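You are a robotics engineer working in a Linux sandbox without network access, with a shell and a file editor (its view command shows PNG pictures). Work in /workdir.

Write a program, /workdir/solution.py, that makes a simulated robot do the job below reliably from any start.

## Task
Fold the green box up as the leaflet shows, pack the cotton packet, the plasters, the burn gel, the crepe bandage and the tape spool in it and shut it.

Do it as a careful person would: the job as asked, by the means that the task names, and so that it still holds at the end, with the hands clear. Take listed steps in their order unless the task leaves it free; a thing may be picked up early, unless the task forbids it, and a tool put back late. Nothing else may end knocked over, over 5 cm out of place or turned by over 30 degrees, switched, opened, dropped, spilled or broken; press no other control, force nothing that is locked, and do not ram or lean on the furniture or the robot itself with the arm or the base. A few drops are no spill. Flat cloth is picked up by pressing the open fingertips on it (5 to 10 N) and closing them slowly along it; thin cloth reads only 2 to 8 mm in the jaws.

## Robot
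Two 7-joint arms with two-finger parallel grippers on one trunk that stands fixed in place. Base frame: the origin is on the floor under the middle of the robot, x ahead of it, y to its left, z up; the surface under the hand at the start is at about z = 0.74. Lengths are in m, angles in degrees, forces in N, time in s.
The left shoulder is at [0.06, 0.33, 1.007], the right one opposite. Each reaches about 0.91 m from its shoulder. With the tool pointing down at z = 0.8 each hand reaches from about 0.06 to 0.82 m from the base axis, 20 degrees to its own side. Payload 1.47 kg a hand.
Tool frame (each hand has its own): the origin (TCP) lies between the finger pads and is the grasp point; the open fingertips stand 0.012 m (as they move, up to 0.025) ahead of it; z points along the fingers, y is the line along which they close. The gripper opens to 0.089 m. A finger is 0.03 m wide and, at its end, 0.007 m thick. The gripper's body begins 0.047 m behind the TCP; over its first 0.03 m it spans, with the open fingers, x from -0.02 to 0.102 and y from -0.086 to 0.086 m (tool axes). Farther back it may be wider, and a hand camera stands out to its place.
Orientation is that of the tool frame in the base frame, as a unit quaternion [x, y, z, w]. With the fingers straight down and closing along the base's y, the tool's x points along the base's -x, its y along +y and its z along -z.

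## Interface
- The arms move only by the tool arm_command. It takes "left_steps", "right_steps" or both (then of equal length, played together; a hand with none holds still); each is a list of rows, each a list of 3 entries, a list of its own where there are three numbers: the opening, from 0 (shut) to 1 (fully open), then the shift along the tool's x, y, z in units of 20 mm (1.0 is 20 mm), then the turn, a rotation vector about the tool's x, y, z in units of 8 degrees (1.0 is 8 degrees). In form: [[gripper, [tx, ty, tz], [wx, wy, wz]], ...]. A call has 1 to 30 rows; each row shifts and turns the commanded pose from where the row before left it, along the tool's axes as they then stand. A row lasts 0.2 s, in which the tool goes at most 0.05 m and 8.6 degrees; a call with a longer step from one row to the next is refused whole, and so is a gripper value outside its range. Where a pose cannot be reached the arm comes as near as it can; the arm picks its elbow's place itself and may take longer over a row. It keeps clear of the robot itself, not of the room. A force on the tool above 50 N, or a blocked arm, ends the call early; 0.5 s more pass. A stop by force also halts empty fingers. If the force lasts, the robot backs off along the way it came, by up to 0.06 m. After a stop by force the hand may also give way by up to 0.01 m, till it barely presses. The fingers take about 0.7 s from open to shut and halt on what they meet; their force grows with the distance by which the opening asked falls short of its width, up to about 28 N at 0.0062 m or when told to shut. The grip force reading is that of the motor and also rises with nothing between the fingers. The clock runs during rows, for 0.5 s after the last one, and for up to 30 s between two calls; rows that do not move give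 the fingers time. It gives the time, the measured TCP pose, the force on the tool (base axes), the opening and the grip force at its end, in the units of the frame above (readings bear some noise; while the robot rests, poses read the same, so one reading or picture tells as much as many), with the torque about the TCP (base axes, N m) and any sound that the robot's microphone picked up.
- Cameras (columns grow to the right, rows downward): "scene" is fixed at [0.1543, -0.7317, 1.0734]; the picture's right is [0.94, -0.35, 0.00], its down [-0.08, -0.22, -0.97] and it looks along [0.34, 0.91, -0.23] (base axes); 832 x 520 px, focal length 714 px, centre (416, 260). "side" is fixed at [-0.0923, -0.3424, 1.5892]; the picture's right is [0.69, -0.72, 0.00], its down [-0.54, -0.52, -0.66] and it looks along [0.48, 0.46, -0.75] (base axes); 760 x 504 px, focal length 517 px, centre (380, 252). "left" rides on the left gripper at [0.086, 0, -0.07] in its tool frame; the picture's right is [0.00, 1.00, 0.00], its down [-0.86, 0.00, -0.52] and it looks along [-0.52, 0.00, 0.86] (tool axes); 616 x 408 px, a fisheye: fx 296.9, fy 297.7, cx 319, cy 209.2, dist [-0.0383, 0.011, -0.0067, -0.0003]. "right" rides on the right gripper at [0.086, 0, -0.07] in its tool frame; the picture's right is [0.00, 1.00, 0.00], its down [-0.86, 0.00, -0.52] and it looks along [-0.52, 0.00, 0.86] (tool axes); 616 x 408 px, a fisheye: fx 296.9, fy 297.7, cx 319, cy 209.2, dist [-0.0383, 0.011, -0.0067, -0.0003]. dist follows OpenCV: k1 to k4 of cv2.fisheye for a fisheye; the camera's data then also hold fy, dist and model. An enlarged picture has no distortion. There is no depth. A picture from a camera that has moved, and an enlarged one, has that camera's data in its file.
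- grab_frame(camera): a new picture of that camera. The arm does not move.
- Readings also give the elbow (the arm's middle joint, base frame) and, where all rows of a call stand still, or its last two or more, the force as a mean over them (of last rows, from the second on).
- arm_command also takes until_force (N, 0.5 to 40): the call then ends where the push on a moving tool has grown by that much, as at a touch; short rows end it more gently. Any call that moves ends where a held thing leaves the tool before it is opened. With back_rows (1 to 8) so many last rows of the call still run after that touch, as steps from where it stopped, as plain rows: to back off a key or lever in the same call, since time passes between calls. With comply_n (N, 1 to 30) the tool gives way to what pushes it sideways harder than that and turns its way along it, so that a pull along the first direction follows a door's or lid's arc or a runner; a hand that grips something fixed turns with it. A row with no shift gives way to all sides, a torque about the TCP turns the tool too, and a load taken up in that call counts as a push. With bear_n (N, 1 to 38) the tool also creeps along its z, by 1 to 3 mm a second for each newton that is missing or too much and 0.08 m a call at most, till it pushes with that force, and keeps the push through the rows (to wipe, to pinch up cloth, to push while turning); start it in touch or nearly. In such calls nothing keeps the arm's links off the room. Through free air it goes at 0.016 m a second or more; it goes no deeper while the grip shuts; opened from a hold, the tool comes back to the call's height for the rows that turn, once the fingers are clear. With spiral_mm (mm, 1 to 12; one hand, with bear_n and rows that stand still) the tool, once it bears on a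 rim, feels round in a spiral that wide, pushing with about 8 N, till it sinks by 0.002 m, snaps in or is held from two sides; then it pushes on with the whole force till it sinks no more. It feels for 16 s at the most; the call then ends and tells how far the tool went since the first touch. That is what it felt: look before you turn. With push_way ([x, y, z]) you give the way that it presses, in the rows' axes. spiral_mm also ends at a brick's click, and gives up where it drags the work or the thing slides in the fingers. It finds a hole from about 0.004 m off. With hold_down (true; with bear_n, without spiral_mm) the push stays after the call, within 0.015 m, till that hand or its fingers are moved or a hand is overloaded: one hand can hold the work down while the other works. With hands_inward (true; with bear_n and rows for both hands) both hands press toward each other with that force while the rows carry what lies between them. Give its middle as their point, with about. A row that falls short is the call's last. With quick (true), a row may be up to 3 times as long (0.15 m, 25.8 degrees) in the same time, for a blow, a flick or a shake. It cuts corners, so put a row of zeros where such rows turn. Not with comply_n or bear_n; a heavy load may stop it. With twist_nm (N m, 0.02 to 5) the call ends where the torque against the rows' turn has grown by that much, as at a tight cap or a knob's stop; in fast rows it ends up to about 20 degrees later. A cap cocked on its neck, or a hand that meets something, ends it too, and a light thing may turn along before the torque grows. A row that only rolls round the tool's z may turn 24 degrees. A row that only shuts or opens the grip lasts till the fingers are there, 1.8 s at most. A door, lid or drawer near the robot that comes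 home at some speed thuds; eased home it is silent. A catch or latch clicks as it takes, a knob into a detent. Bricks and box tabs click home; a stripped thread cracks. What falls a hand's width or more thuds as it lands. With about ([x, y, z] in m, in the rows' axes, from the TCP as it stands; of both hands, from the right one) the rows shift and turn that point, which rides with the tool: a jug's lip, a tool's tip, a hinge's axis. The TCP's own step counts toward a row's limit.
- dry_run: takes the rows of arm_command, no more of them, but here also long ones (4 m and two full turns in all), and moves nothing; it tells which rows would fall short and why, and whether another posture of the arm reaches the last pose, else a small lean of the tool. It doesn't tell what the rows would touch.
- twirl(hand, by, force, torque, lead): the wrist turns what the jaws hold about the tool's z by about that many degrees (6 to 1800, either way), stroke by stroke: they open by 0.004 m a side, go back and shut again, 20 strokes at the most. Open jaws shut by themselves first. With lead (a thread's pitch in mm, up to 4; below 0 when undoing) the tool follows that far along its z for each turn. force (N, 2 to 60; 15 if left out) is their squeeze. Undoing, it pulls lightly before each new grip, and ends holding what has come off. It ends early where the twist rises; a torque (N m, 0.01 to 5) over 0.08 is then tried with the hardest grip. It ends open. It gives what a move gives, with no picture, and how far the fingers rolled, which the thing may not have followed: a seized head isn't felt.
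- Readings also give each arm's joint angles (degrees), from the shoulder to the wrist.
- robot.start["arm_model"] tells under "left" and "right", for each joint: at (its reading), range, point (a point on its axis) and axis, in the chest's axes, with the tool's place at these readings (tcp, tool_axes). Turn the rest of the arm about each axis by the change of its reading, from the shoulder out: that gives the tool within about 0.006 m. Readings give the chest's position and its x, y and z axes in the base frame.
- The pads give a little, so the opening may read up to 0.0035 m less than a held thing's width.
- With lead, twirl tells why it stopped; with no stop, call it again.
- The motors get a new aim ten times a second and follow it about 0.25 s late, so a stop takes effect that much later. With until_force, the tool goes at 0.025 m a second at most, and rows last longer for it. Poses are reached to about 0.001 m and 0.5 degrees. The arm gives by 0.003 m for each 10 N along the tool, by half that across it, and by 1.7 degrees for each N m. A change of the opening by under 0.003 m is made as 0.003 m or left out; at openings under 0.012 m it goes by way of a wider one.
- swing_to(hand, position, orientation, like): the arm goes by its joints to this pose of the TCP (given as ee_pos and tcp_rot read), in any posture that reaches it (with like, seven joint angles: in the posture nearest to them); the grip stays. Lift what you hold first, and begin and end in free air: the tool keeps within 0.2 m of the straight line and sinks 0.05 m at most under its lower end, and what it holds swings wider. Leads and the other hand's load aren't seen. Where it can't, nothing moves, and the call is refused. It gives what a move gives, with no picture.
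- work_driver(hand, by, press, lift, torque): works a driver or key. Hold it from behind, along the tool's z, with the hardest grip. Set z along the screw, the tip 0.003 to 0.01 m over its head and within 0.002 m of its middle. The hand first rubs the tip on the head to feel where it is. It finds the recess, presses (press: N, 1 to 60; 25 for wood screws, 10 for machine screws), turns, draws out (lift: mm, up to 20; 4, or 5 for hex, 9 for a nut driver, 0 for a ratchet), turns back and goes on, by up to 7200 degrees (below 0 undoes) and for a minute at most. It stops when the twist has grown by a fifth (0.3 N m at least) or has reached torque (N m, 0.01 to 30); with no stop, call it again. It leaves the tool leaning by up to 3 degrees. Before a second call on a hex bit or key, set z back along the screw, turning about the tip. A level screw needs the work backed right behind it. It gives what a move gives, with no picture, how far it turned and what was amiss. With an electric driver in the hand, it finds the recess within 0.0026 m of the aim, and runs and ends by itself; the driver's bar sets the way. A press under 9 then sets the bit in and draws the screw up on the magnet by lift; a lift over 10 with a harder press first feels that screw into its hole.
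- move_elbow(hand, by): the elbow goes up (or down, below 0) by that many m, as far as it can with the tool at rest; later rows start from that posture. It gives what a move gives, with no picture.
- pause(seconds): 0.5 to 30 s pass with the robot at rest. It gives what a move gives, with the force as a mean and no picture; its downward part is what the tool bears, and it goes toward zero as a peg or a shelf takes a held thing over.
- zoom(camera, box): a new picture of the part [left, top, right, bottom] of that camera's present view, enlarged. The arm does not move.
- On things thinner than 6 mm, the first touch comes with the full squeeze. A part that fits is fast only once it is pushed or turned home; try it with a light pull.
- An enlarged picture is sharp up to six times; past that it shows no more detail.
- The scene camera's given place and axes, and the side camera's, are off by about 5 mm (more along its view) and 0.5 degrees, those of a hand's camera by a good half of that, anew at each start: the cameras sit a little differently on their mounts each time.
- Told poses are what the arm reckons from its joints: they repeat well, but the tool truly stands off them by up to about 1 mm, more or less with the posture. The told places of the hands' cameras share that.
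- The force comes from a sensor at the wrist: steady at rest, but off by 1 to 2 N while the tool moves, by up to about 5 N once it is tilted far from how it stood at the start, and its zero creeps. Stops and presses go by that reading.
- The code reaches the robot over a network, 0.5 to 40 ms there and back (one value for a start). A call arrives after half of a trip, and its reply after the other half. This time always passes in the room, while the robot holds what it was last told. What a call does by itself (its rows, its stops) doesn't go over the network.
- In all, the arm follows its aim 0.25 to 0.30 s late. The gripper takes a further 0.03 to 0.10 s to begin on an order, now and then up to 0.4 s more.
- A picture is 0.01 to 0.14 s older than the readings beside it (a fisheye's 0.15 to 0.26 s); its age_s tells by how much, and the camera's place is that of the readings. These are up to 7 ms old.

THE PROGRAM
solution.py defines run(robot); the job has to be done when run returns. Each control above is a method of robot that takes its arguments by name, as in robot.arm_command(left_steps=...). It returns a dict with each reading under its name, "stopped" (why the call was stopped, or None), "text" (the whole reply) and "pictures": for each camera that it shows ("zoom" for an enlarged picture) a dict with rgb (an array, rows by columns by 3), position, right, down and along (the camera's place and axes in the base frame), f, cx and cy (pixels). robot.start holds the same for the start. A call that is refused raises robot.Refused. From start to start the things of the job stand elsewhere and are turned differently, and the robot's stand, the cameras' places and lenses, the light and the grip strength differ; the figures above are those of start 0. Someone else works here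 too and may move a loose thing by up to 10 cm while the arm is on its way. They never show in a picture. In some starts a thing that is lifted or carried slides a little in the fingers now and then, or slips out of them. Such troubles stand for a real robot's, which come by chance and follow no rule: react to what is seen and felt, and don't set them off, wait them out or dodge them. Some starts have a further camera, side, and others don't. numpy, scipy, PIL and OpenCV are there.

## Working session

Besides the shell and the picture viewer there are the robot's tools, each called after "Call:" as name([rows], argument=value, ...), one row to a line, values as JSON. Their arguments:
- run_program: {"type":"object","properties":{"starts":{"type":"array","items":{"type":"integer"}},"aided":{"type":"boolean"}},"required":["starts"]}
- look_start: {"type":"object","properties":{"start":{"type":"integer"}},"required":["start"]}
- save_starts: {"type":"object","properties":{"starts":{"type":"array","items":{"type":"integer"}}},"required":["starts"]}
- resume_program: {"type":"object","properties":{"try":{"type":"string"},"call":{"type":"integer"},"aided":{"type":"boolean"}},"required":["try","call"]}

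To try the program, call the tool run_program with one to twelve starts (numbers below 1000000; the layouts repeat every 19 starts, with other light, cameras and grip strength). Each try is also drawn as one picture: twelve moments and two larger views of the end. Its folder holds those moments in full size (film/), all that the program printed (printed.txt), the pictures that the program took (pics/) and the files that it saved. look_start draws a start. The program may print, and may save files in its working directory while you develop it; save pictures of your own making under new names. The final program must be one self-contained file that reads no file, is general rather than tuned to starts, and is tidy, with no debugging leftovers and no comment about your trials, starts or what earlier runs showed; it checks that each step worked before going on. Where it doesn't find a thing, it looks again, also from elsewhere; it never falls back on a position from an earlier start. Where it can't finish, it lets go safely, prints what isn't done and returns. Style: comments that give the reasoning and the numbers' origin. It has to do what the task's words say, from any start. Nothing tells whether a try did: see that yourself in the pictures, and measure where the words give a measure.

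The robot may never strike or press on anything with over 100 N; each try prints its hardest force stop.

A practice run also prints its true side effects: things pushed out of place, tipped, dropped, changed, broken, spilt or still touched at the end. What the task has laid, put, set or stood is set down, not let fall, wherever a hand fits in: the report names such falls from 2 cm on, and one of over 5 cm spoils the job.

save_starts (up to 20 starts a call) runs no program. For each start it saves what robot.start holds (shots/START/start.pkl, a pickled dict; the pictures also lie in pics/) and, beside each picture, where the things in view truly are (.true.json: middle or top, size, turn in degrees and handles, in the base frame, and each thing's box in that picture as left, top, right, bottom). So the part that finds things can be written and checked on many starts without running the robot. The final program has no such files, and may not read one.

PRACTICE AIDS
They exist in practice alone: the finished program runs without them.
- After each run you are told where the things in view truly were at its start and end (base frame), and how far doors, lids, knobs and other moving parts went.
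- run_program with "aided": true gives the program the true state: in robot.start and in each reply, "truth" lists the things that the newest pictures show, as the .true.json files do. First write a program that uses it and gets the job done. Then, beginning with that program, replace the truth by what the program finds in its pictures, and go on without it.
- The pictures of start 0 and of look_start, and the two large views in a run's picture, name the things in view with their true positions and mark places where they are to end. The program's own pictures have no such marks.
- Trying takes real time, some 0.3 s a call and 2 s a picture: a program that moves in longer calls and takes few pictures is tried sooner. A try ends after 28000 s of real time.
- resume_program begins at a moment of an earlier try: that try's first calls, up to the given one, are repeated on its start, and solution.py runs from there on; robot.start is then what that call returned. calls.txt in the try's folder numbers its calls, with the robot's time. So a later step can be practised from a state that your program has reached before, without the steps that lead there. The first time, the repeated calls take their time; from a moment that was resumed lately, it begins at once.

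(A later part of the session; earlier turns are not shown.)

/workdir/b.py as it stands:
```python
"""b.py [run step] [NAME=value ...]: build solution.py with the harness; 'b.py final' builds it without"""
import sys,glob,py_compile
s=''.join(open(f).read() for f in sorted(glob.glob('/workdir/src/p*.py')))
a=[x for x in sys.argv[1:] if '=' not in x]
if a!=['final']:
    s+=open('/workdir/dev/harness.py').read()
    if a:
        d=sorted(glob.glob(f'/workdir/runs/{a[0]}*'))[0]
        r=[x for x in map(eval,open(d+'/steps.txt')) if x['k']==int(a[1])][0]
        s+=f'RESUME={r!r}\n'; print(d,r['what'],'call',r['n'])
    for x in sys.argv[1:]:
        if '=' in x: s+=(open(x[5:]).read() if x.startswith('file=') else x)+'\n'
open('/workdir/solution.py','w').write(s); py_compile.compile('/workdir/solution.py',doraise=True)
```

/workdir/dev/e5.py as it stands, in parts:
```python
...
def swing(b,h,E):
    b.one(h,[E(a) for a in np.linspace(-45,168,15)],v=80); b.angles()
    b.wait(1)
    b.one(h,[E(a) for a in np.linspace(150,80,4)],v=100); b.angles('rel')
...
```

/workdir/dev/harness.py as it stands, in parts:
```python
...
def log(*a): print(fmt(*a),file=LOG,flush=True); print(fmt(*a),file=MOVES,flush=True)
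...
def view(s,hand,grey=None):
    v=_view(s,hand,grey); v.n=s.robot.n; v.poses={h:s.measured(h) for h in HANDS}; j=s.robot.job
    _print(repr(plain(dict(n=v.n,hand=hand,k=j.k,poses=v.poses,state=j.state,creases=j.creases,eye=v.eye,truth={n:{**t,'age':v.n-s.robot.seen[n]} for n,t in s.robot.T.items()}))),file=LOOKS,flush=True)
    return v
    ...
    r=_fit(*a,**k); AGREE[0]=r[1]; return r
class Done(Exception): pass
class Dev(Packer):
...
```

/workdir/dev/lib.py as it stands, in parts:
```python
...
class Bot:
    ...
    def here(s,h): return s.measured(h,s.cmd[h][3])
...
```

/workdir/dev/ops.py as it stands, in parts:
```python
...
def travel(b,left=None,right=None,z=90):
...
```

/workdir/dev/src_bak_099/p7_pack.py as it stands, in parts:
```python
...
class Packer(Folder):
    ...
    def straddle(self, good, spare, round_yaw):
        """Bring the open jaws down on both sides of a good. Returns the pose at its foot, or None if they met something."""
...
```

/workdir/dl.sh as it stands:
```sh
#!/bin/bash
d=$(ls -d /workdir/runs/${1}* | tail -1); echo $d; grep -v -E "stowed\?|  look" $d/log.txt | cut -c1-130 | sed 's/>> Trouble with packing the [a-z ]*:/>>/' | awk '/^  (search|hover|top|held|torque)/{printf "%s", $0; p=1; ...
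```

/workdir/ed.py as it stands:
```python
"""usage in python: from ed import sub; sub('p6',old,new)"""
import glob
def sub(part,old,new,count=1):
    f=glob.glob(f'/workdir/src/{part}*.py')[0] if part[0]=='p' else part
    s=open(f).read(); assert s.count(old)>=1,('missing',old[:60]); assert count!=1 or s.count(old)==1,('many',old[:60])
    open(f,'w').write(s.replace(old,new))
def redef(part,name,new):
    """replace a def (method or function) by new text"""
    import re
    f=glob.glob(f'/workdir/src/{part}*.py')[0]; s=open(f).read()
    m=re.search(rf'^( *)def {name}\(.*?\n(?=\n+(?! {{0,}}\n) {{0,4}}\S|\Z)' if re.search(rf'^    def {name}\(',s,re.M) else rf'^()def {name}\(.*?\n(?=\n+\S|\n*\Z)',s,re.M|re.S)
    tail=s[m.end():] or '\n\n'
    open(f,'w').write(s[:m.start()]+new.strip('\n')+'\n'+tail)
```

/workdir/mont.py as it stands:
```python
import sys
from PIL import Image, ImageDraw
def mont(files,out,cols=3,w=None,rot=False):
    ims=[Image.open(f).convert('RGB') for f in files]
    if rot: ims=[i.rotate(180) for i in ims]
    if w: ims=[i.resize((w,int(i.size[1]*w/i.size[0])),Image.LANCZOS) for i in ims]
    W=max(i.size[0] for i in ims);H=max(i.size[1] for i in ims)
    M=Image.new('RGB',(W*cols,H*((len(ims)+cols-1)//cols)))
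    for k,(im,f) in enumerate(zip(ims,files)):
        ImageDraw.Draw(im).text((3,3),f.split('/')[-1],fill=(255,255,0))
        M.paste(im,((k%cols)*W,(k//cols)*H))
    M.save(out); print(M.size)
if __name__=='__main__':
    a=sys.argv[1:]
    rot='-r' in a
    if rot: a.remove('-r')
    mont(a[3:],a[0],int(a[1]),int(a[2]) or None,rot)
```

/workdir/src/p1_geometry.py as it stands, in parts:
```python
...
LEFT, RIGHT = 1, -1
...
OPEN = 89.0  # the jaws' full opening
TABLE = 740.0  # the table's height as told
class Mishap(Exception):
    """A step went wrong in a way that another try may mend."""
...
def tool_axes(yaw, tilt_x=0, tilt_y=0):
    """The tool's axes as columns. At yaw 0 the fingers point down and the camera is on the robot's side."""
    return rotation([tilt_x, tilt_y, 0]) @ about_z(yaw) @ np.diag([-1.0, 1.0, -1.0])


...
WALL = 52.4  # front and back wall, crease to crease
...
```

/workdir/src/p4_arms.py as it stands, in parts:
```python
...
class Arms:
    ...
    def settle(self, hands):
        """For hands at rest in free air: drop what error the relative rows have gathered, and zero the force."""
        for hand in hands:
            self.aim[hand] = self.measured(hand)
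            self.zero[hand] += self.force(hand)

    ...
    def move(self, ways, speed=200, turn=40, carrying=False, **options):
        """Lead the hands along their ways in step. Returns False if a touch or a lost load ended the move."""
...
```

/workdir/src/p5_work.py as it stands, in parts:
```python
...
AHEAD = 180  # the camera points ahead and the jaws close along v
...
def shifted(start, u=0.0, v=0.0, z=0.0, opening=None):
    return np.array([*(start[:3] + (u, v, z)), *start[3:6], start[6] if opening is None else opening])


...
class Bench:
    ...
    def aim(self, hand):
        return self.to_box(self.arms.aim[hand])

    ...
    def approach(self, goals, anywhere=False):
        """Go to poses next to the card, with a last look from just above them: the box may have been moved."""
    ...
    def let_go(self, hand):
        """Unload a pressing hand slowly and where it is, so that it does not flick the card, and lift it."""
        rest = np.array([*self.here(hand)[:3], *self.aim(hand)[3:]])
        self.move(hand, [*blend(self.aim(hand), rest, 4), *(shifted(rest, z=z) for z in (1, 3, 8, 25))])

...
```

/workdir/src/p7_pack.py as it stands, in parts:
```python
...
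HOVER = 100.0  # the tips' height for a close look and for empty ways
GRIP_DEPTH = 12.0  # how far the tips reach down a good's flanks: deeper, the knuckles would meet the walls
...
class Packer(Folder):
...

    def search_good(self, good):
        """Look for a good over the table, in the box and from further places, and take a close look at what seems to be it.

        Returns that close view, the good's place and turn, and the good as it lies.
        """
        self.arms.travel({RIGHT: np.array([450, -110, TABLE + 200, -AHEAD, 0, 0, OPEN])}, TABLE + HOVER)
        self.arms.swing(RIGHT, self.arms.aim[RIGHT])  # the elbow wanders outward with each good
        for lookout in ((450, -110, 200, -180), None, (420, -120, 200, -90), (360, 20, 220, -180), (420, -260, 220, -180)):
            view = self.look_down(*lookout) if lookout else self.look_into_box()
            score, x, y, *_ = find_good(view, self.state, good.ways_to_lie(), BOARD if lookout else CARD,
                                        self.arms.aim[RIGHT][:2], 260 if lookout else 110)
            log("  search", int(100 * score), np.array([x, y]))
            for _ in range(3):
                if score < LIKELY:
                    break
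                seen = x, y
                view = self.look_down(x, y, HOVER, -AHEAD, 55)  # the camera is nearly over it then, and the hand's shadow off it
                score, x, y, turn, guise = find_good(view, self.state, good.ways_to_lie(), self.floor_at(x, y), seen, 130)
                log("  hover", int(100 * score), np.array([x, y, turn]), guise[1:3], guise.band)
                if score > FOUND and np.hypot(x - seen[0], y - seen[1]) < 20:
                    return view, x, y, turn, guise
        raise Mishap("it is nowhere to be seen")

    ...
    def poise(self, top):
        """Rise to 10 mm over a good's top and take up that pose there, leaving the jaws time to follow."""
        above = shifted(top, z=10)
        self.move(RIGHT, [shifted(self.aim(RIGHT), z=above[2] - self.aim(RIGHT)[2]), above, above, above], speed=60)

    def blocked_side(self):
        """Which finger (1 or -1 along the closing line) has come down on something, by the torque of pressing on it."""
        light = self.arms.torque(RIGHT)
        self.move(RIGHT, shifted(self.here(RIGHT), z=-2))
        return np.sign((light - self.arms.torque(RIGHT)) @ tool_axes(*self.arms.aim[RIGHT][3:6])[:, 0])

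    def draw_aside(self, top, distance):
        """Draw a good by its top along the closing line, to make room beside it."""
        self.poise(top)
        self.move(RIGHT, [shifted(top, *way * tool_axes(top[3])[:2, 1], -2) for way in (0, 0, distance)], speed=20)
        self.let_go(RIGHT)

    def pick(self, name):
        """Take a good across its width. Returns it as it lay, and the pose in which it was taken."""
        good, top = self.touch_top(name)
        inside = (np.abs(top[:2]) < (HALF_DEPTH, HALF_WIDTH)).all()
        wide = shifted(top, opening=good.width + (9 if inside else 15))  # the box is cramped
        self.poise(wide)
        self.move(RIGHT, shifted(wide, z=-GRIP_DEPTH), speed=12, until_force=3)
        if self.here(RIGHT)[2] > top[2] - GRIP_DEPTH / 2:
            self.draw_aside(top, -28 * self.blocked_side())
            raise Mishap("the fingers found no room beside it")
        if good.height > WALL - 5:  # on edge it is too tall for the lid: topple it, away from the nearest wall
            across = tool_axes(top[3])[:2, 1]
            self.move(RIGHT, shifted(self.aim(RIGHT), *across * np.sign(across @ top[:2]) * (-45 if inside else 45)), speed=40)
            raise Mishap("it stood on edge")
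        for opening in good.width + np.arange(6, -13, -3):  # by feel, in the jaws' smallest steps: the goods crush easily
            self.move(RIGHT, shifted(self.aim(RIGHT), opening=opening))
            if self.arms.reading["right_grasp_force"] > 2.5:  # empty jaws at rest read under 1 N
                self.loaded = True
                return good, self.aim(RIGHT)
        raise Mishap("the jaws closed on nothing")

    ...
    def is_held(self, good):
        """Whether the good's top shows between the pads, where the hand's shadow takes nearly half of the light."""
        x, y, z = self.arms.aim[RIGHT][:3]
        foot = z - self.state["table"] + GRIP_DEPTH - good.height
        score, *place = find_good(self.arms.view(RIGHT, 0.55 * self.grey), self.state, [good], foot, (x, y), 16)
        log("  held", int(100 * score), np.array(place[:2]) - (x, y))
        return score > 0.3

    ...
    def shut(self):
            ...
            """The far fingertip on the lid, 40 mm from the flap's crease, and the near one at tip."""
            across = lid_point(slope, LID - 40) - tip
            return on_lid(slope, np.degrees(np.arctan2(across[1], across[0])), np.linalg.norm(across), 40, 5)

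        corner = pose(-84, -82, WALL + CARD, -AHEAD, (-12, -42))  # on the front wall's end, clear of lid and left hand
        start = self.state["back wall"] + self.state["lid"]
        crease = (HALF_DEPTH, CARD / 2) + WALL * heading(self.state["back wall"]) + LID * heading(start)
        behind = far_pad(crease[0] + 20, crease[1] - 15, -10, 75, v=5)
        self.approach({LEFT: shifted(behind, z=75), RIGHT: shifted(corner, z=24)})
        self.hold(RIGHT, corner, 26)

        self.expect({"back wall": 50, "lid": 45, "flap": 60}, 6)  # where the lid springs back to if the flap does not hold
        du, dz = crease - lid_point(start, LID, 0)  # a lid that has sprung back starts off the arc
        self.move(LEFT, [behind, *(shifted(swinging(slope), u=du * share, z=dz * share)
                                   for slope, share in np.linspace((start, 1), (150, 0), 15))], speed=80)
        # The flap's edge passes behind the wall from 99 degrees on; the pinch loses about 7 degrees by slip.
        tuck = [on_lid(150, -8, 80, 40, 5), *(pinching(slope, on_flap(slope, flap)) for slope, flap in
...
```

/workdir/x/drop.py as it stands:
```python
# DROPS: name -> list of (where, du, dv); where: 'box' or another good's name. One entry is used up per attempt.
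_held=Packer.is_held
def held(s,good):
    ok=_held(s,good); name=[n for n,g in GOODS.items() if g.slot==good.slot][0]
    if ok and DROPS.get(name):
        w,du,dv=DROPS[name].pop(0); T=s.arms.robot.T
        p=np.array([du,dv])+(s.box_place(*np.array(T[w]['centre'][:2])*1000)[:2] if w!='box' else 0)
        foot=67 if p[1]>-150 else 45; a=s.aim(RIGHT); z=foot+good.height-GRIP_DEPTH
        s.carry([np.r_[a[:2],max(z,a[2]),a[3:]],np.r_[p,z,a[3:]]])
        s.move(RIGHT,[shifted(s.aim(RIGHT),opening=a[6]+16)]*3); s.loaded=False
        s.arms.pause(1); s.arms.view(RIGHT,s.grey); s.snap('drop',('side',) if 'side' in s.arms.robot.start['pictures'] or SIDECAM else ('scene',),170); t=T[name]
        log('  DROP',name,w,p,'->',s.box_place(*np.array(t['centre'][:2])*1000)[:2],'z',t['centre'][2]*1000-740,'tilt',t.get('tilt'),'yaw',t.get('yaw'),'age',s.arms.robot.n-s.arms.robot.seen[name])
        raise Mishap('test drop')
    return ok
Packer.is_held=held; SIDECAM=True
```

Call:
resume_program(try="runs/106_start17", call=383, aided=true)

```text
start 17: the program ran to its end; ended at 864 s after 218 calls; force stops 0; side effects: aid wool was dropped, not set down; cotton packet was let fall 5 cm into its place; picture: runs/109_start17/film.png
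truly, at the start (base frame, m): green box middle [0.406, 0.213, 0.741], turned -92.0 degrees; cotton packet middle [0.473, -0.077, 0.761], turned -86.0 degrees; green box inside top [0.408, 0.213, 0.743], turned -92.0 degrees; plasters middle [0.385, -0.161, 0.759], turned -100.0 degrees; burn gel middle [0.28, -0.105, 0.76], turned -90.0 degrees; crepe bandage middle [0.466, -0.173, 0.761], turned -94.0 degrees; tape spool middle [0.377, -0.062, 0.758], turned -94.0 degrees; goods board middle [0.378, -0.112, 0.744], turned -94.0 degrees; green box front wall middle [0.303, 0.217, 0.741], turned to -0.0 degrees (shut 90.0, open 0.0); green box back wall middle [0.509, 0.21, 0.741], turned to -0.0 degrees (shut 90.0, open 0.0); green box left side middle [0.41, 0.336, 0.741], turned to 0.0 degrees (shut 90.0, open 0.0); green box wall top middle [0.273, 0.218, 0.741], turned to -0.0 degrees (shut 90.0, open 0.0); green box right side middle [0.402, 0.09, 0.741], turned to 0.0 degrees (shut 90.0, open 0.0); green box left front ear middle [0.308, 0.34, 0.741], turned to -0.0 degrees (shut 90.0, open 0.0); green box left back ear middle [0.513, 0.333, 0.741], turned to 0.0 degrees (shut 90.0, open 0.0); green box inner wall middle [0.244, 0.219, 0.741], turned to -0.0 degrees (shut 90.0, open 0.0)
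truly, at the end (base frame, m): green box middle [0.392, 0.155, 0.741], turned -91.0 degrees; cotton packet middle [0.37, 0.08, 0.769], turned -2.0 degrees; green box inside top [0.393, 0.155, 0.743], turned -91.0 degrees; plasters middle [0.385, -0.161, 0.759], turned -100.0 degrees; burn gel middle [0.28, -0.105, 0.76], turned -90.0 degrees; crepe bandage middle [0.466, -0.173, 0.761], turned -94.0 degrees; tape spool middle [0.377, -0.062, 0.758], turned -94.0 degrees; green box left lid wing middle [0.558, 0.245, 0.836], turned to 90.2 degrees (shut 90.0, open 0.0); green box right lid wing middle [0.556, 0.062, 0.836], turned to 92.8 degrees (shut 90.0, open 0.0); green box left side middle [0.393, 0.251, 0.768], turned to 91.3 degrees (shut 90.0, open 0.0); green box left back ear middle [0.466, 0.221, 0.767], turned to 88.4 degrees (shut 90.0, open 0.0); green box lid flap middle [0.621, 0.152, 0.884], turned to 56.9 degrees (shut 90.0, open 0.0); green box right side middle [0.391, 0.059, 0.768], turned to 90.9 degrees (shut 90.0, open 0.0); green box lid middle [0.567, 0.153, 0.818], turned to -0.5 degrees (shut 90.0, open 0.0); green box right back ear middle [0.464, 0.087, 0.768], turned to 89.4 degrees (shut 90.0, open 0.0); green box wall top middle [0.318, 0.156, 0.794], turned to 93.5 degrees (shut 90.0, open 0.0)
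truly, parts that move: green box front wall turns from 90 (shut) to 0 (open) degrees: -0 at the start, -0 to 89.5 on the way, 89.5 at the end; green box back wall turns from 90 (shut) to 0 (open) degrees: -0 at the start, -0 to 38.2 on the way, 38.2 at the end; green box left side turns from 90 (shut) to 0 (open) degrees: 0 at the start, 0 to 91.4 on the way, 91.3 at the end; green box wall top turns from 90 (shut) to 0 (open) degrees: -0 at the start, -0 to 93.5 on the way, 93.5 at the end; green box right side turns from 90 (shut) to 0 (open) degrees: 0 at the start, 0 to 90.9 on the way, 90.9 at the end; green box left front ear turns from 90 (shut) to 0 (open) degrees: -0 at the start, -0 to -0 on the way, -0 at the end; green box left back ear turns from 90 (shut) to 0 (open) degrees: 0 at the start, 0 to 88.4 on the way, 88.4 at the end; green box inner wall turns from 90 (shut) to 0 (open) degrees: -0 at the start, -0 to 85.7 on the way, 85.7 at the end
Trouble with packing the cotton packet: the fingers found no room beside it
Trouble with packing the cotton packet: the fingers found no room beside it
Trouble with packing the cotton packet: the fingers found no room beside it
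Trouble with packing the cotton packet: the fingers found no room beside it
Trouble with packing the cotton packet: the fingers found no room beside it
Trouble with packing the cotton packet: the fingers found no room beside it
Trouble with packing the cotton packet: the fingers found no room beside it
Trouble with packing the cotton packet: the fingers found no room beside it
Stopped: packing the cotton packet failed. Not done: packing the cotton packet; packing the plasters; making room for the burn gel; packing the burn gel; packing the crepe bandage; packing the tape spool; checking the packed goods; shutting the lid.
```

```bash
cd /workdir; ./dl.sh 109 | cut -c1-320 | head -50
```

```text
/workdir/runs/109_start17
19 packing the cotton packet #353 t544
  search 91 [369.3,82]  hover 82 [368,81.1,-180.9] (24,51) 1.0  top 4.0 [368.3,81.1] (24,51)
>> the fingers found no room beside it
  search 90 [369.7,81.1]  hover 82 [368.3,80.1,-181.3] (24,51) 1.0  top 4.0 [368.5,80.1] (24,51)
>> the fingers found no room beside it
  search 91 [369.9,81.1]  hover 80 [368.7,80.7,-1.1] (24,51) 1.0  top 4.3 [369.1,80.7] (24,51)
>> the fingers found no room beside it
  search 90 [370.3,79.7]  hover 82 [369.1,78.7,-1.8] (24,51) 1.0  top 3.7 [369.1,78.7] (24,51)
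>> the fingers found no room beside it
  search 90 [370.5,79.4]  hover 83 [369,78.8,-2] (24,51) 1.0  top 4.5 [369.4,78.8] (24,51)
>> the fingers found no room beside it
  search 88 [370.2,79.8]  hover 81 [369.2,79,-2] (24,51) 1.0  top 4.0 [369.2,79] (24,51)
>> the fingers found no room beside it
  search 89 [370.8,79.9]  hover 82 [369.9,79.6,-2] (24,51) 1.0  top 4.2 [370.3,79.6] (24,51)
>> the fingers found no room beside it
  search 90 [371,79.1]  hover 82 [369,78.3,-2] (24,51) 1.0  top 4.2 [369.6,78.3] (24,51)
>> the fingers found no room beside it
>> Stopped: packing the cotton packet failed. Not done: packing the cotton packet; packing the plasters; making room for the burn 
end 571 real 227
  stowed? cotton packet 82 [-3.6,-122.7,-180.2]
  stowed? cotton packet 81 [-3.9,-123,-180.1]
  stowed? cotton packet 79 [-3,-122.1,-180.7]
  stowed? cotton packet 82 [-3.2,-122.5,-180.2]
(1440, 154)
```

View /tmp/a.png

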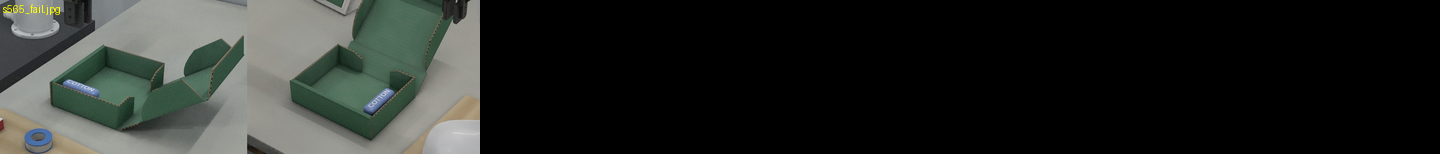

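```bash
cd /workdir; grep -n "bear_n" src/*.py | head; python3 - <<E
from ed import *
sub('p7','''        if good.height > WALL - 5:  # on edge it is too tall for the lid: topple it, away from the nearest wall
            across = tool_axes(top[3])[:2, 1]
            self.move(RIGHT, shifted(self.aim(RIGHT), *across * np.sign(across @ top[:2]) * (-45 if inside else 45)), speed=40)
            raise Mishap("it stood on edge")
''','')
sub('p7','''        wide = shifted(top, opening''','''        if good.height > WALL - 5:  # too tall for the lid
            self.draw_aside(top, np.sign(tool_axes(top[3])[:2, 1] @ top[:2]) * (-40 if inside else 40))  # away from the wall
            raise Mishap("it stood on edge")
        wide = shifted(top, opening''')
redef('p7','''    def draw_aside(self, top, distance):
        """Draw a good by its top along the closing line. That makes room beside it, or topples it if it stands on edge."""
        self.poise(top)
        self.move(RIGHT, top, speed=20)
        self.move(RIGHT, [top, shifted(top, *distance * tool_axes(top[3])[:2, 1])], speed=12, bear_n=3)
        self.move(RIGHT, shifted(self.aim(RIGHT), z=60), speed=60)
        self.arms.settle([RIGHT])
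''')
E
python3 b.py 093_start17 19 SETTLE=1 TRIES=4 STOP_AFTER=25 "SNAP=(25,)" file=x/drop.py "DROPS={'crepe bandage':[('box',42,-2)],'tape spool':[('box',43,-125)]}"
```

```text
/workdir/runs/093_start17 packing the cotton packet call 353Traceback (most recent call last):
  File "<stdin>", line 11, in <module>
TypeError: redef() missing 1 required positional argument: 'new'
```

```bash
cd /workdir; cat ed.py; python3 - <<E
from ed import *
redef('p7','draw_aside','''    def draw_aside(self, top, distance):
        """Draw a good by its top along the closing line. That makes room beside it, or topples it if it stands on edge."""
        self.poise(top)
        self.move(RIGHT, top, speed=20)
        self.move(RIGHT, [top, shifted(top, *distance * tool_axes(top[3])[:2, 1])], speed=12, bear_n=3)
        self.move(RIGHT, shifted(self.aim(RIGHT), z=60), speed=60)
        self.arms.settle([RIGHT])
''')
E
grep -n -A12 "def draw_aside" src/p7_pack.py
python3 b.py 093_start17 19 SETTLE=1 TRIES=4 STOP_AFTER=25 "SNAP=(25,)" file=x/drop.py "DROPS={'crepe bandage':[('box',42,-2)],'tape spool':[('box',43,-125)]}"
```

```text
"""usage in python: from ed import sub; sub('p6',old,new)"""
import glob
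def sub(part,old,new,count=1):
    f=glob.glob(f'/workdir/src/{part}*.py')[0] if part[0]=='p' else part
    s=open(f).read(); assert s.count(old)>=1,('missing',old[:60]); assert count!=1 or s.count(old)==1,('many',old[:60])
    open(f,'w').write(s.replace(old,new))
def redef(part,name,new):
    """replace a def (method or function) by new text"""
    import re
    f=glob.glob(f'/workdir/src/{part}*.py')[0]; s=open(f).read()
    m=re.search(rf'^( *)def {name}\(.*?\n(?=\n+(?! {{0,}}\n) {{0,4}}\S|\Z)' if re.search(rf'^    def {name}\(',s,re.M) else rf'^()def {name}\(.*?\n(?=\n+\S|\n*\Z)',s,re.M|re.S)
    tail=s[m.end():] or '\n\n'
    open(f,'w').write(s[:m.start()]+new.strip('\n')+'\n'+tail)
102:    def draw_aside(self, top, distance):
103-        """Draw a good by its top along the closing line. That makes room beside it, or topples it if it stands on edge."""
104-        self.poise(top)
105-        self.move(RIGHT, top, speed=20)
106-        self.move(RIGHT, [top, shifted(top, *distance * tool_axes(top[3])[:2, 1])], speed=12, bear_n=3)
107-        self.move(RIGHT, shifted(self.aim(RIGHT), z=60), speed=60)
108-        self.arms.settle([RIGHT])
109-
110-    def pick(self, name):
111-        """Take a good across its width. Returns it as it lay, and the pose in which it was taken."""
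112-        good, top = self.touch_top(name)
113-        inside = (np.abs(top[:2]) < (HALF_DEPTH, HALF_WIDTH)).all()
114-        if good.height > WALL - 5:  # too tall for the lid
/workdir/runs/093_start17 packing the cotton packet call 353
```

Call:
resume_program(try="runs/106_start17", call=383, aided=true)

```text
start 17: the program ran to its end; ended at 682 s after 94 calls; force stops 0; side effects: aid wool was dropped, not set down; cotton packet was let fall 5 cm into its place; picture: runs/110_start17/film.png
truly, at the start (base frame, m): green box middle [0.406, 0.213, 0.741], turned -92.0 degrees; cotton packet middle [0.473, -0.077, 0.761], turned -86.0 degrees; green box inside top [0.408, 0.213, 0.743], turned -92.0 degrees; plasters middle [0.385, -0.161, 0.759], turned -100.0 degrees; burn gel middle [0.28, -0.105, 0.76], turned -90.0 degrees; crepe bandage middle [0.466, -0.173, 0.761], turned -94.0 degrees; tape spool middle [0.377, -0.062, 0.758], turned -94.0 degrees; goods board middle [0.378, -0.112, 0.744], turned -94.0 degrees; green box front wall middle [0.303, 0.217, 0.741], turned to -0.0 degrees (shut 90.0, open 0.0); green box back wall middle [0.509, 0.21, 0.741], turned to -0.0 degrees (shut 90.0, open 0.0); green box left side middle [0.41, 0.336, 0.741], turned to 0.0 degrees (shut 90.0, open 0.0); green box wall top middle [0.273, 0.218, 0.741], turned to -0.0 degrees (shut 90.0, open 0.0); green box right side middle [0.402, 0.09, 0.741], turned to 0.0 degrees (shut 90.0, open 0.0); green box left front ear middle [0.308, 0.34, 0.741], turned to -0.0 degrees (shut 90.0, open 0.0); green box left back ear middle [0.513, 0.333, 0.741], turned to 0.0 degrees (shut 90.0, open 0.0); green box inner wall middle [0.244,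 0.219, 0.741], turned to -0.0 degrees (shut 90.0, open 0.0)
truly, at the end (base frame, m): green box middle [0.391, 0.154, 0.741], turned -90.0 degrees; cotton packet middle [0.369, 0.081, 0.769], turned -1.0 degrees; green box inside top [0.392, 0.154, 0.743], turned -90.0 degrees; plasters middle [0.385, -0.161, 0.759], turned -100.0 degrees; burn gel middle [0.28, -0.105, 0.76], turned -90.0 degrees; crepe bandage middle [0.466, -0.173, 0.761], turned -94.0 degrees; tape spool middle [0.377, -0.062, 0.758], turned -94.0 degrees; green box left lid wing middle [0.556, 0.246, 0.836], turned to 90.2 degrees (shut 90.0, open 0.0); green box right lid wing middle [0.556, 0.063, 0.836], turned to 92.8 degrees (shut 90.0, open 0.0); green box left side middle [0.391, 0.25, 0.768], turned to 91.4 degrees (shut 90.0, open 0.0); green box left back ear middle [0.465, 0.221, 0.767], turned to 88.4 degrees (shut 90.0, open 0.0); green box lid flap middle [0.62, 0.154, 0.884], turned to 56.9 degrees (shut 90.0, open 0.0); green box right side middle [0.391, 0.058, 0.768], turned to 90.7 degrees (shut 90.0, open 0.0); green box lid middle [0.566, 0.154, 0.818], turned to -0.4 degrees (shut 90.0, open 0.0); green box right back ear middle [0.464, 0.087, 0.768], turned to 89.4 degrees (shut 90.0, open 0.0); goods board middle [0.378, -0.112, 0.744], turned -94.0 degrees
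truly, parts that move: green box front wall turns from 90 (shut) to 0 (open) degrees: -0 at the start, -0 to 89.5 on the way, 89.5 at the end; green box back wall turns from 90 (shut) to 0 (open) degrees: -0 at the start, -0 to 38.2 on the way, 38.2 at the end; green box left side turns from 90 (shut) to 0 (open) degrees: 0 at the start, 0 to 91.4 on the way, 91.4 at the end; green box wall top turns from 90 (shut) to 0 (open) degrees: -0 at the start, -0 to 93.5 on the way, 93.5 at the end; green box right side turns from 90 (shut) to 0 (open) degrees: 0 at the start, 0 to 90.7 on the way, 90.7 at the end; green box left front ear turns from 90 (shut) to 0 (open) degrees: -0 at the start, -0 to -0 on the way, -0 at the end; green box left back ear turns from 90 (shut) to 0 (open) degrees: 0 at the start, 0 to 88.4 on the way, 88.4 at the end; green box inner wall turns from 90 (shut) to 0 (open) degrees: -0 at the start, -0 to 85.7 on the way, 85.7 at the end
Trouble with packing the cotton packet: it stood on edge
Trouble with packing the cotton packet: it stood on edge
Trouble with packing the cotton packet: it stood on edge
Trouble with packing the cotton packet: it stood on edge
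Stopped: packing the cotton packet failed. Not done: packing the cotton packet; packing the plasters; making room for the burn gel; packing the burn gel; packing the crepe bandage; packing the tape spool; checking the packed goods; shutting the lid.
```

```bash
cd /workdir; ./dl.sh 110 | cut -c1-320 | head -50
```

```text
/workdir/runs/110_start17
19 packing the cotton packet #353 t544
  search 91 [369.2,82]  hover 82 [368.1,81.3,-181.1] (24,51) 1.0  top 4.1 [368.3,81.3] (24,51)
>> it stood on edge
  search 90 [370,81.8]  hover 80 [369,81.3,-1.5] (24,51) 1.0  top 3.6 [369,81.3] (24,51)
>> it stood on edge
  search 90 [370.6,82.4]  hover 82 [369,81.7,-181.8] (24,51) 1.0  top 3.6 [369.2,81.7] (24,51)
>> it stood on edge
  search 91 [370.5,81.3]  hover 81 [369.3,80.7,-1.5] (24,51) 1.0  top 4.2 [369.6,80.7] (24,51)
>> it stood on edge
>> Stopped: packing the cotton packet failed. Not done: packing the cotton packet; packing the plasters; making room for the burn 
end 447 real 103
(1440, 154)
```

View /tmp/a.png

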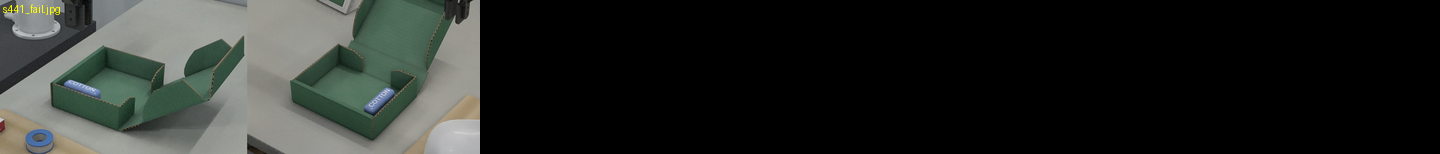

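```bash
cd /workdir; grep -B1 -A3 "no room" runs/10[24]*/log.txt | grep -E "top|room|search" | cut -c17-110 | head -20; python3 - <<E
from ed import *
redef('p7','draw_aside','''    def straddle(self, top, opening):
        """Lower the open jaws round a good. If a finger is blocked, edge away from that side, or draw the good away by its top."""
        wide = shifted(top, opening=opening)
        for _ in range(3):
            self.poise(wide)
            self.move(RIGHT, shifted(wide, z=-GRIP_DEPTH), speed=12, until_force=3)
            if self.here(RIGHT)[2] < top[2] - GRIP_DEPTH / 2:
                return
            away = -self.blocked_side() * tool_axes(top[3])[:2, 1]
            wide = shifted(wide, *3 * away)
        self.poise(top)
        self.move(RIGHT, [shifted(top, *way * away, -3) for way in (0, 0, 28)], speed=20)
        self.let_go(RIGHT)
        raise Mishap("the fingers found no room beside it")
''')
s=open('src/p7_pack.py').read()
a=s.index('        if good.height > WALL - 5'); b=s.index('        for opening in good.width')
s=s[:a]+'''        self.straddle(top, good.width + (9 if inside else 15))  # the box is cramped
        if good.height > WALL - 5:  # on edge it is too tall for the lid: topple it, away from the nearest wall
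            across = tool_axes(top[3])[:2, 1]
            self.move(RIGHT, shifted(self.aim(RIGHT), *across * np.sign(across @ top[:2]) * (-45 if inside else 45)), speed=40)
            raise Mishap("it stood on edge")
'''+s[b:]
open('src/p7_pack.py','w').write(s)
E
python3 b.py 093_start17 19 SETTLE=1 TRIES=6 STOP_AFTER=25 "SNAP=(25,)" file=x/drop.py "DROPS={'crepe bandage':[('box',42,-2)],'tape spool':[('box',43,-125)]}"
```

```text
/log.txt:>> Trouble with packing the plasters: the fingers find no room beside it
/log.txt-  top 19.8 [444.4,109.8]
/log.txt:>> Trouble with packing the crepe bandage: the fingers found no room beside it
/log.txt-  search 76 [447.2,106]
/log.txt-  top 17.8 [447.6,120.9]
/workdir/runs/093_start17 packing the cotton packet call 353
```

Call:
resume_program(try="runs/106_start17", call=383, aided=true)

```text
start 17: the program ran to its end; ended at 949 s after 294 calls; force stops 0; side effects: crepe bandage was let fall 5 cm into its place; picture: runs/111_start17/film.png
truly, at the start (base frame, m): green box middle [0.406, 0.213, 0.741], turned -92.0 degrees; cotton packet middle [0.473, -0.077, 0.761], turned -86.0 degrees; green box inside top [0.408, 0.213, 0.743], turned -92.0 degrees; plasters middle [0.385, -0.161, 0.759], turned -100.0 degrees; burn gel middle [0.28, -0.105, 0.76], turned -90.0 degrees; crepe bandage middle [0.466, -0.173, 0.761], turned -94.0 degrees; tape spool middle [0.377, -0.062, 0.758], turned -94.0 degrees; goods board middle [0.378, -0.112, 0.744], turned -94.0 degrees; green box front wall middle [0.303, 0.217, 0.741], turned to -0.0 degrees (shut 90.0, open 0.0); green box back wall middle [0.509, 0.21, 0.741], turned to -0.0 degrees (shut 90.0, open 0.0); green box left side middle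 [0.41, 0.336, 0.741], turned to 0.0 degrees (shut 90.0, open 0.0); green box wall top middle [0.273, 0.218, 0.741], turned to -0.0 degrees (shut 90.0, open 0.0); green box right side middle [0.402, 0.09, 0.741], turned to 0.0 degrees (shut 90.0, open 0.0); green box left front ear middle [0.308, 0.34, 0.741], turned to -0.0 degrees (shut 90.0, open 0.0); green box left back ear middle [0.513, 0.333, 0.741], turned to 0.0 degrees (shut 90.0, open 0.0); green box inner wall middle [0.244, 0.219, 0.741], turned to -0.0 degrees (shut 90.0, open 0.0)
truly, at the end (base frame, m): green box middle [0.392, 0.155, 0.741], turned -91.0 degrees; cotton packet middle [0.371, 0.209, 0.755], turned 0.0 degrees; green box inside top [0.394, 0.155, 0.743], turned -91.0 degrees; plasters middle [0.367, 0.092, 0.753], turned -1.0 degrees; burn gel middle [0.379, 0.149, 0.754], turned 9.0 degrees; crepe bandage middle [0.438, 0.197, 0.764], turned -169.0 degrees; tape spool middle [0.433, 0.104, 0.752], turned 45.0 degrees; green box wall top middle [0.319, 0.155, 0.794], turned to 93.5 degrees (shut 90.0, open 0.0); green box inner wall middle [0.323, 0.155, 0.768], turned to 85.7 degrees (shut 90.0, open 0.0); green box front wall middle [0.315, 0.156, 0.768], turned to 89.5 degrees (shut 90.0, open 0.0); green box right side middle [0.391, 0.058, 0.768], turned to 90.7 degrees (shut 90.0, open 0.0); green box left side middle [0.393, 0.25, 0.768], turned to 91.4 degrees (shut 90.0, open 0.0); green box right back ear middle [0.465, 0.087, 0.768], turned to 89.4 degrees (shut 90.0, open 0.0); green box left back ear middle [0.467, 0.22, 0.767], turned to 87.9 degrees (shut 90.0, open 0.0); green box back wall middle [0.49, 0.153, 0.758], turned to 38.1 degrees (shut 90.0, open 0.0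); green box lid middle [0.567, 0.153, 0.818], turned to -0.5 degrees (shut 90.0, open 0.0)
truly, parts that move: green box front wall turns from 90 (shut) to 0 (open) degrees: -0 at the start, -0 to 89.5 on the way, 89.5 at the end; green box back wall turns from 90 (shut) to 0 (open) degrees: -0 at the start, -0 to 38.2 on the way, 38.1 at the end; green box left side turns from 90 (shut) to 0 (open) degrees: 0 at the start, 0 to 91.4 on the way, 91.4 at the end; green box wall top turns from 90 (shut) to 0 (open) degrees: -0 at the start, -0 to 93.5 on the way, 93.5 at the end; green box right side turns from 90 (shut) to 0 (open) degrees: 0 at the start, 0 to 90.8 on the way, 90.7 at the end; green box left front ear turns from 90 (shut) to 0 (open) degrees: -0 at the start, -0 to 89.6 on the way, 89.6 at the end; green box left back ear turns from 90 (shut) to 0 (open) degrees: 0 at the start, 0 to 88.4 on the way, 87.9 at the end; green box inner wall turns from 90 (shut) to 0 (open) degrees: -0 at the start, -0 to 85.7 on the way, 85.7 at the end
Trouble with packing the cotton packet: it stood on edge
Trouble with packing the crepe bandage: test drop
Trouble with packing the tape spool: test drop
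```

```bash
cd /workdir; ./dl.sh 111 | cut -c1-320 | head -50
```

```text
/workdir/runs/111_start17
19 packing the cotton packet #353 t544
  search 91 [369.2,82]  hover 82 [367.9,81.3,-180.8] (24,51) 1.0  top 4.0 [368.3,81.3] (24,51)
>> it stood on edge
  search 90 [373.9,117.5]  hover 95 [370.4,120.8,-181.2] (51,24) 1.0  top 2.9 [370.3,120.8] (51,24)  held 72 [-0.6,-2]
20 packing the plasters #409 t620
  search 85 [384.5,-161]  hover 85 [385.3,-161.2,-100] (42,20) 0.4  top 9.5 [385.3,-161.2] (42,20)  held 58 [-0.6,-1.6]
21 making room for the burn gel #442 t666
22 packing the burn gel #458 t685
  search 79 [280.5,-104.6]  hover 83 [281.3,-105,-90] (28,22) 0.4  top 9.2 [281.3,-104.6] (28,22)  held 58 [0,-0.4]
23 packing the crepe bandage #491 t732
  search 81 [467.2,-172.7]  hover 92 [466.8,-173.5,-190] (42,25) 1.0  top 9.4 [466.8,-173.5] (42,25)  held 69 [0.6,1.6]
  DROP crepe bandage box [42,-2] -> [47.4,45.7] z 24.0 tilt 90 yaw -67.0 age 0
>> test drop
  search 25 [403.1,-369.9]  search 86 [441.3,198.4]  hover 78 [438,201.2,-190] (42,25) 1.0  top 1.4 [440.8,201.1] (25,42)  held 81 [1.2,-4.6]
24 packing the tape spool #570 t848
  search 93 [377.5,-61.9]  hover 96 [377.9,-61.9,-190] (48,18) 0.5  top 9.4 [377.9,-61.9] (48,18)  held 64 [-1.4,1.6]
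  DROP tape spool box [43,-125] -> [32.7,-126.7] z 9.0 tilt 0 yaw -25.0 age 0
>> test drop
  search 69 [424.9,25.6]  hover 79 [423.4,29.5,-190] (48,18) 0.5  top 0.3 [421.9,29.2] (48,18)  held 85 [-0.4,2]
25 checking the packed goods #636 t944
end 646 real 321
  stowed? cotton packet 91 [-0.8,7.7,-0.9]
  stowed? plasters 81 [-0.3,-10.8,-0.5]
  stowed? burn gel 77 [-0.7,1.4,10]
  stowed? crepe bandage 82 [-1.3,-3.7,-189.6]
  stowed? tape spool 96 [-2.6,0.1,-189.6]
(1440, 318)
```

View /tmp/a.png

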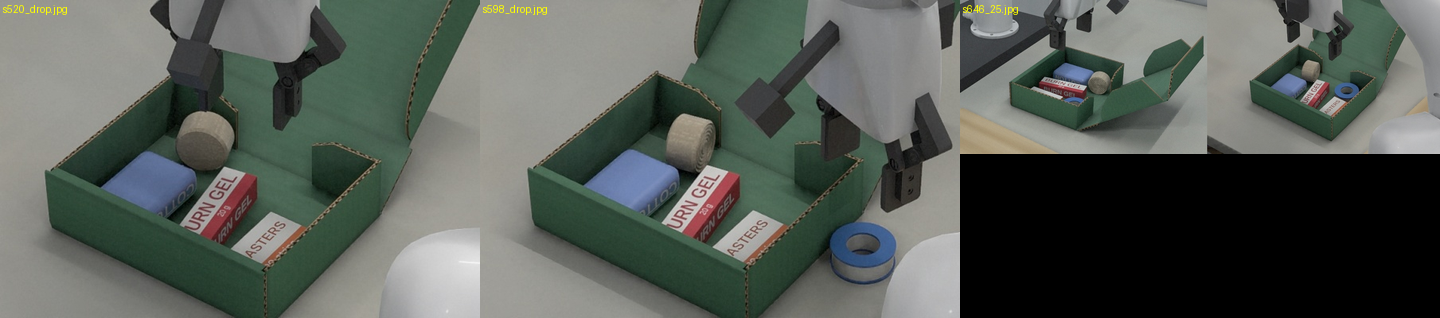

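```bash
cd /workdir; python3 - <<'E'
from ed import *
import re
s=open('src/p7_pack.py').read()
s=''.join(l for l in s.splitlines(True) if not re.search(r'\blog\(',l))
open('src/p7_pack.py','w').write(s)
sub('p7','''        score, *place = find_good(self.arms.view(RIGHT, 0.55 * self.grey), self.state, [good], foot, (x, y), 16)
        return score > 0.3''','''        return find_good(self.arms.view(RIGHT, 0.55 * self.grey), self.state, [good], foot, (x, y), 16)[0] > 0.3''')
sub('p7','''        self.arms.travel({RIGHT: np.array([450, -110, TABLE + 200, -AHEAD, 0, 0, OPEN])}, TABLE + HOVER)
        self.arms.swing(RIGHT, self.arms.aim[RIGHT])  # the elbow wanders outward with each good
''','''        self.straighten_arm()
''')
sub('p7','''    def search_good(self, good):''','''    def straighten_arm(self):
        """The right elbow wanders outward with each good, so it is brought back, away from the box."""
        self.arms.travel({RIGHT: np.array([450, -110, TABLE + 200, -AHEAD, 0, 0, OPEN])}, TABLE + HOVER)
        self.arms.swing(RIGHT, self.arms.aim[RIGHT])

    def search_good(self, good):''')
sub('p7','''        self.approach({LEFT: shifted(behind, z=75)''','''        self.straighten_arm()
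        self.approach({LEFT: shifted(behind, z=75)''')
sub('dev/harness.py','class Done(Exception)','''_fg=find_good
def find_good(view,state,guises,floor,centre,reach):
    import sys; r=_fg(view,state,guises,floor,centre,reach); who=sys._getframe(1).f_code.co_name
    if who!='stowed' or r[0]>.42: log('  '+{'search_good':'hover' if reach==130 else 'search','is_held':'held','stowed':'stowed?'}.get(who,'top'),int(100*r[0]),np.array(r[1:4]),r[4][1:3],float(floor))
    return r
class Done(Exception)''')
E
python3 b.py "SNAP=(25,26)"; grep -c "log(" src/*.py; cat sm.py
```

```text
src/p1_geometry.py:0
src/p2_vision.py:0
src/p3_goods.py:0
src/p4_arms.py:0
src/p5_work.py:0
src/p6_fold.py:0
src/p7_pack.py:0
"""sm.py run : one compact summary per start"""
import sys,glob,re,numpy as np
for d in sorted(glob.glob(f'/workdir/runs/{sys.argv[1]}*'),key=lambda d:int(d.split('start')[1])):
    L=open(d+'/log.txt').read().split('\n'); k=0; out=[]; E=[]; Q=[]
    for l in L:
        if m:=re.match(r'(\d+) \w',l): k=int(m[1])
        if m:=re.search(r'(\d+) \[.*?\] q([\d.]+)(?: err (\[.*?\]))?',l):
            Q.append((float(m[2]),int(m[1])))
            if m[3]: e=eval(m[3]); E.append((round(float(np.hypot(*e[:2])),1),int(m[1])))
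        if l.startswith('JOINT'): out.append(f'{k}:J'+l[6:].replace('left','L').replace('right','R').replace(' ',''))
        elif l.startswith('>>') and 'folded,packed' not in l: out.append(f'{k}:'+l[3:15])
        elif 'heard' in l and not (k==10 and 'click,click' in l): out.append(f'{k}:'+l.strip())
    print(d.split('_')[-1],'OK' if any('folded,packed' in l for l in L) else 'FAIL','err',np.mean([e[0] for e in E]).round(1) if E else '',max(E,default=''),'q',min(Q,default=''),L[-2],*out)
```

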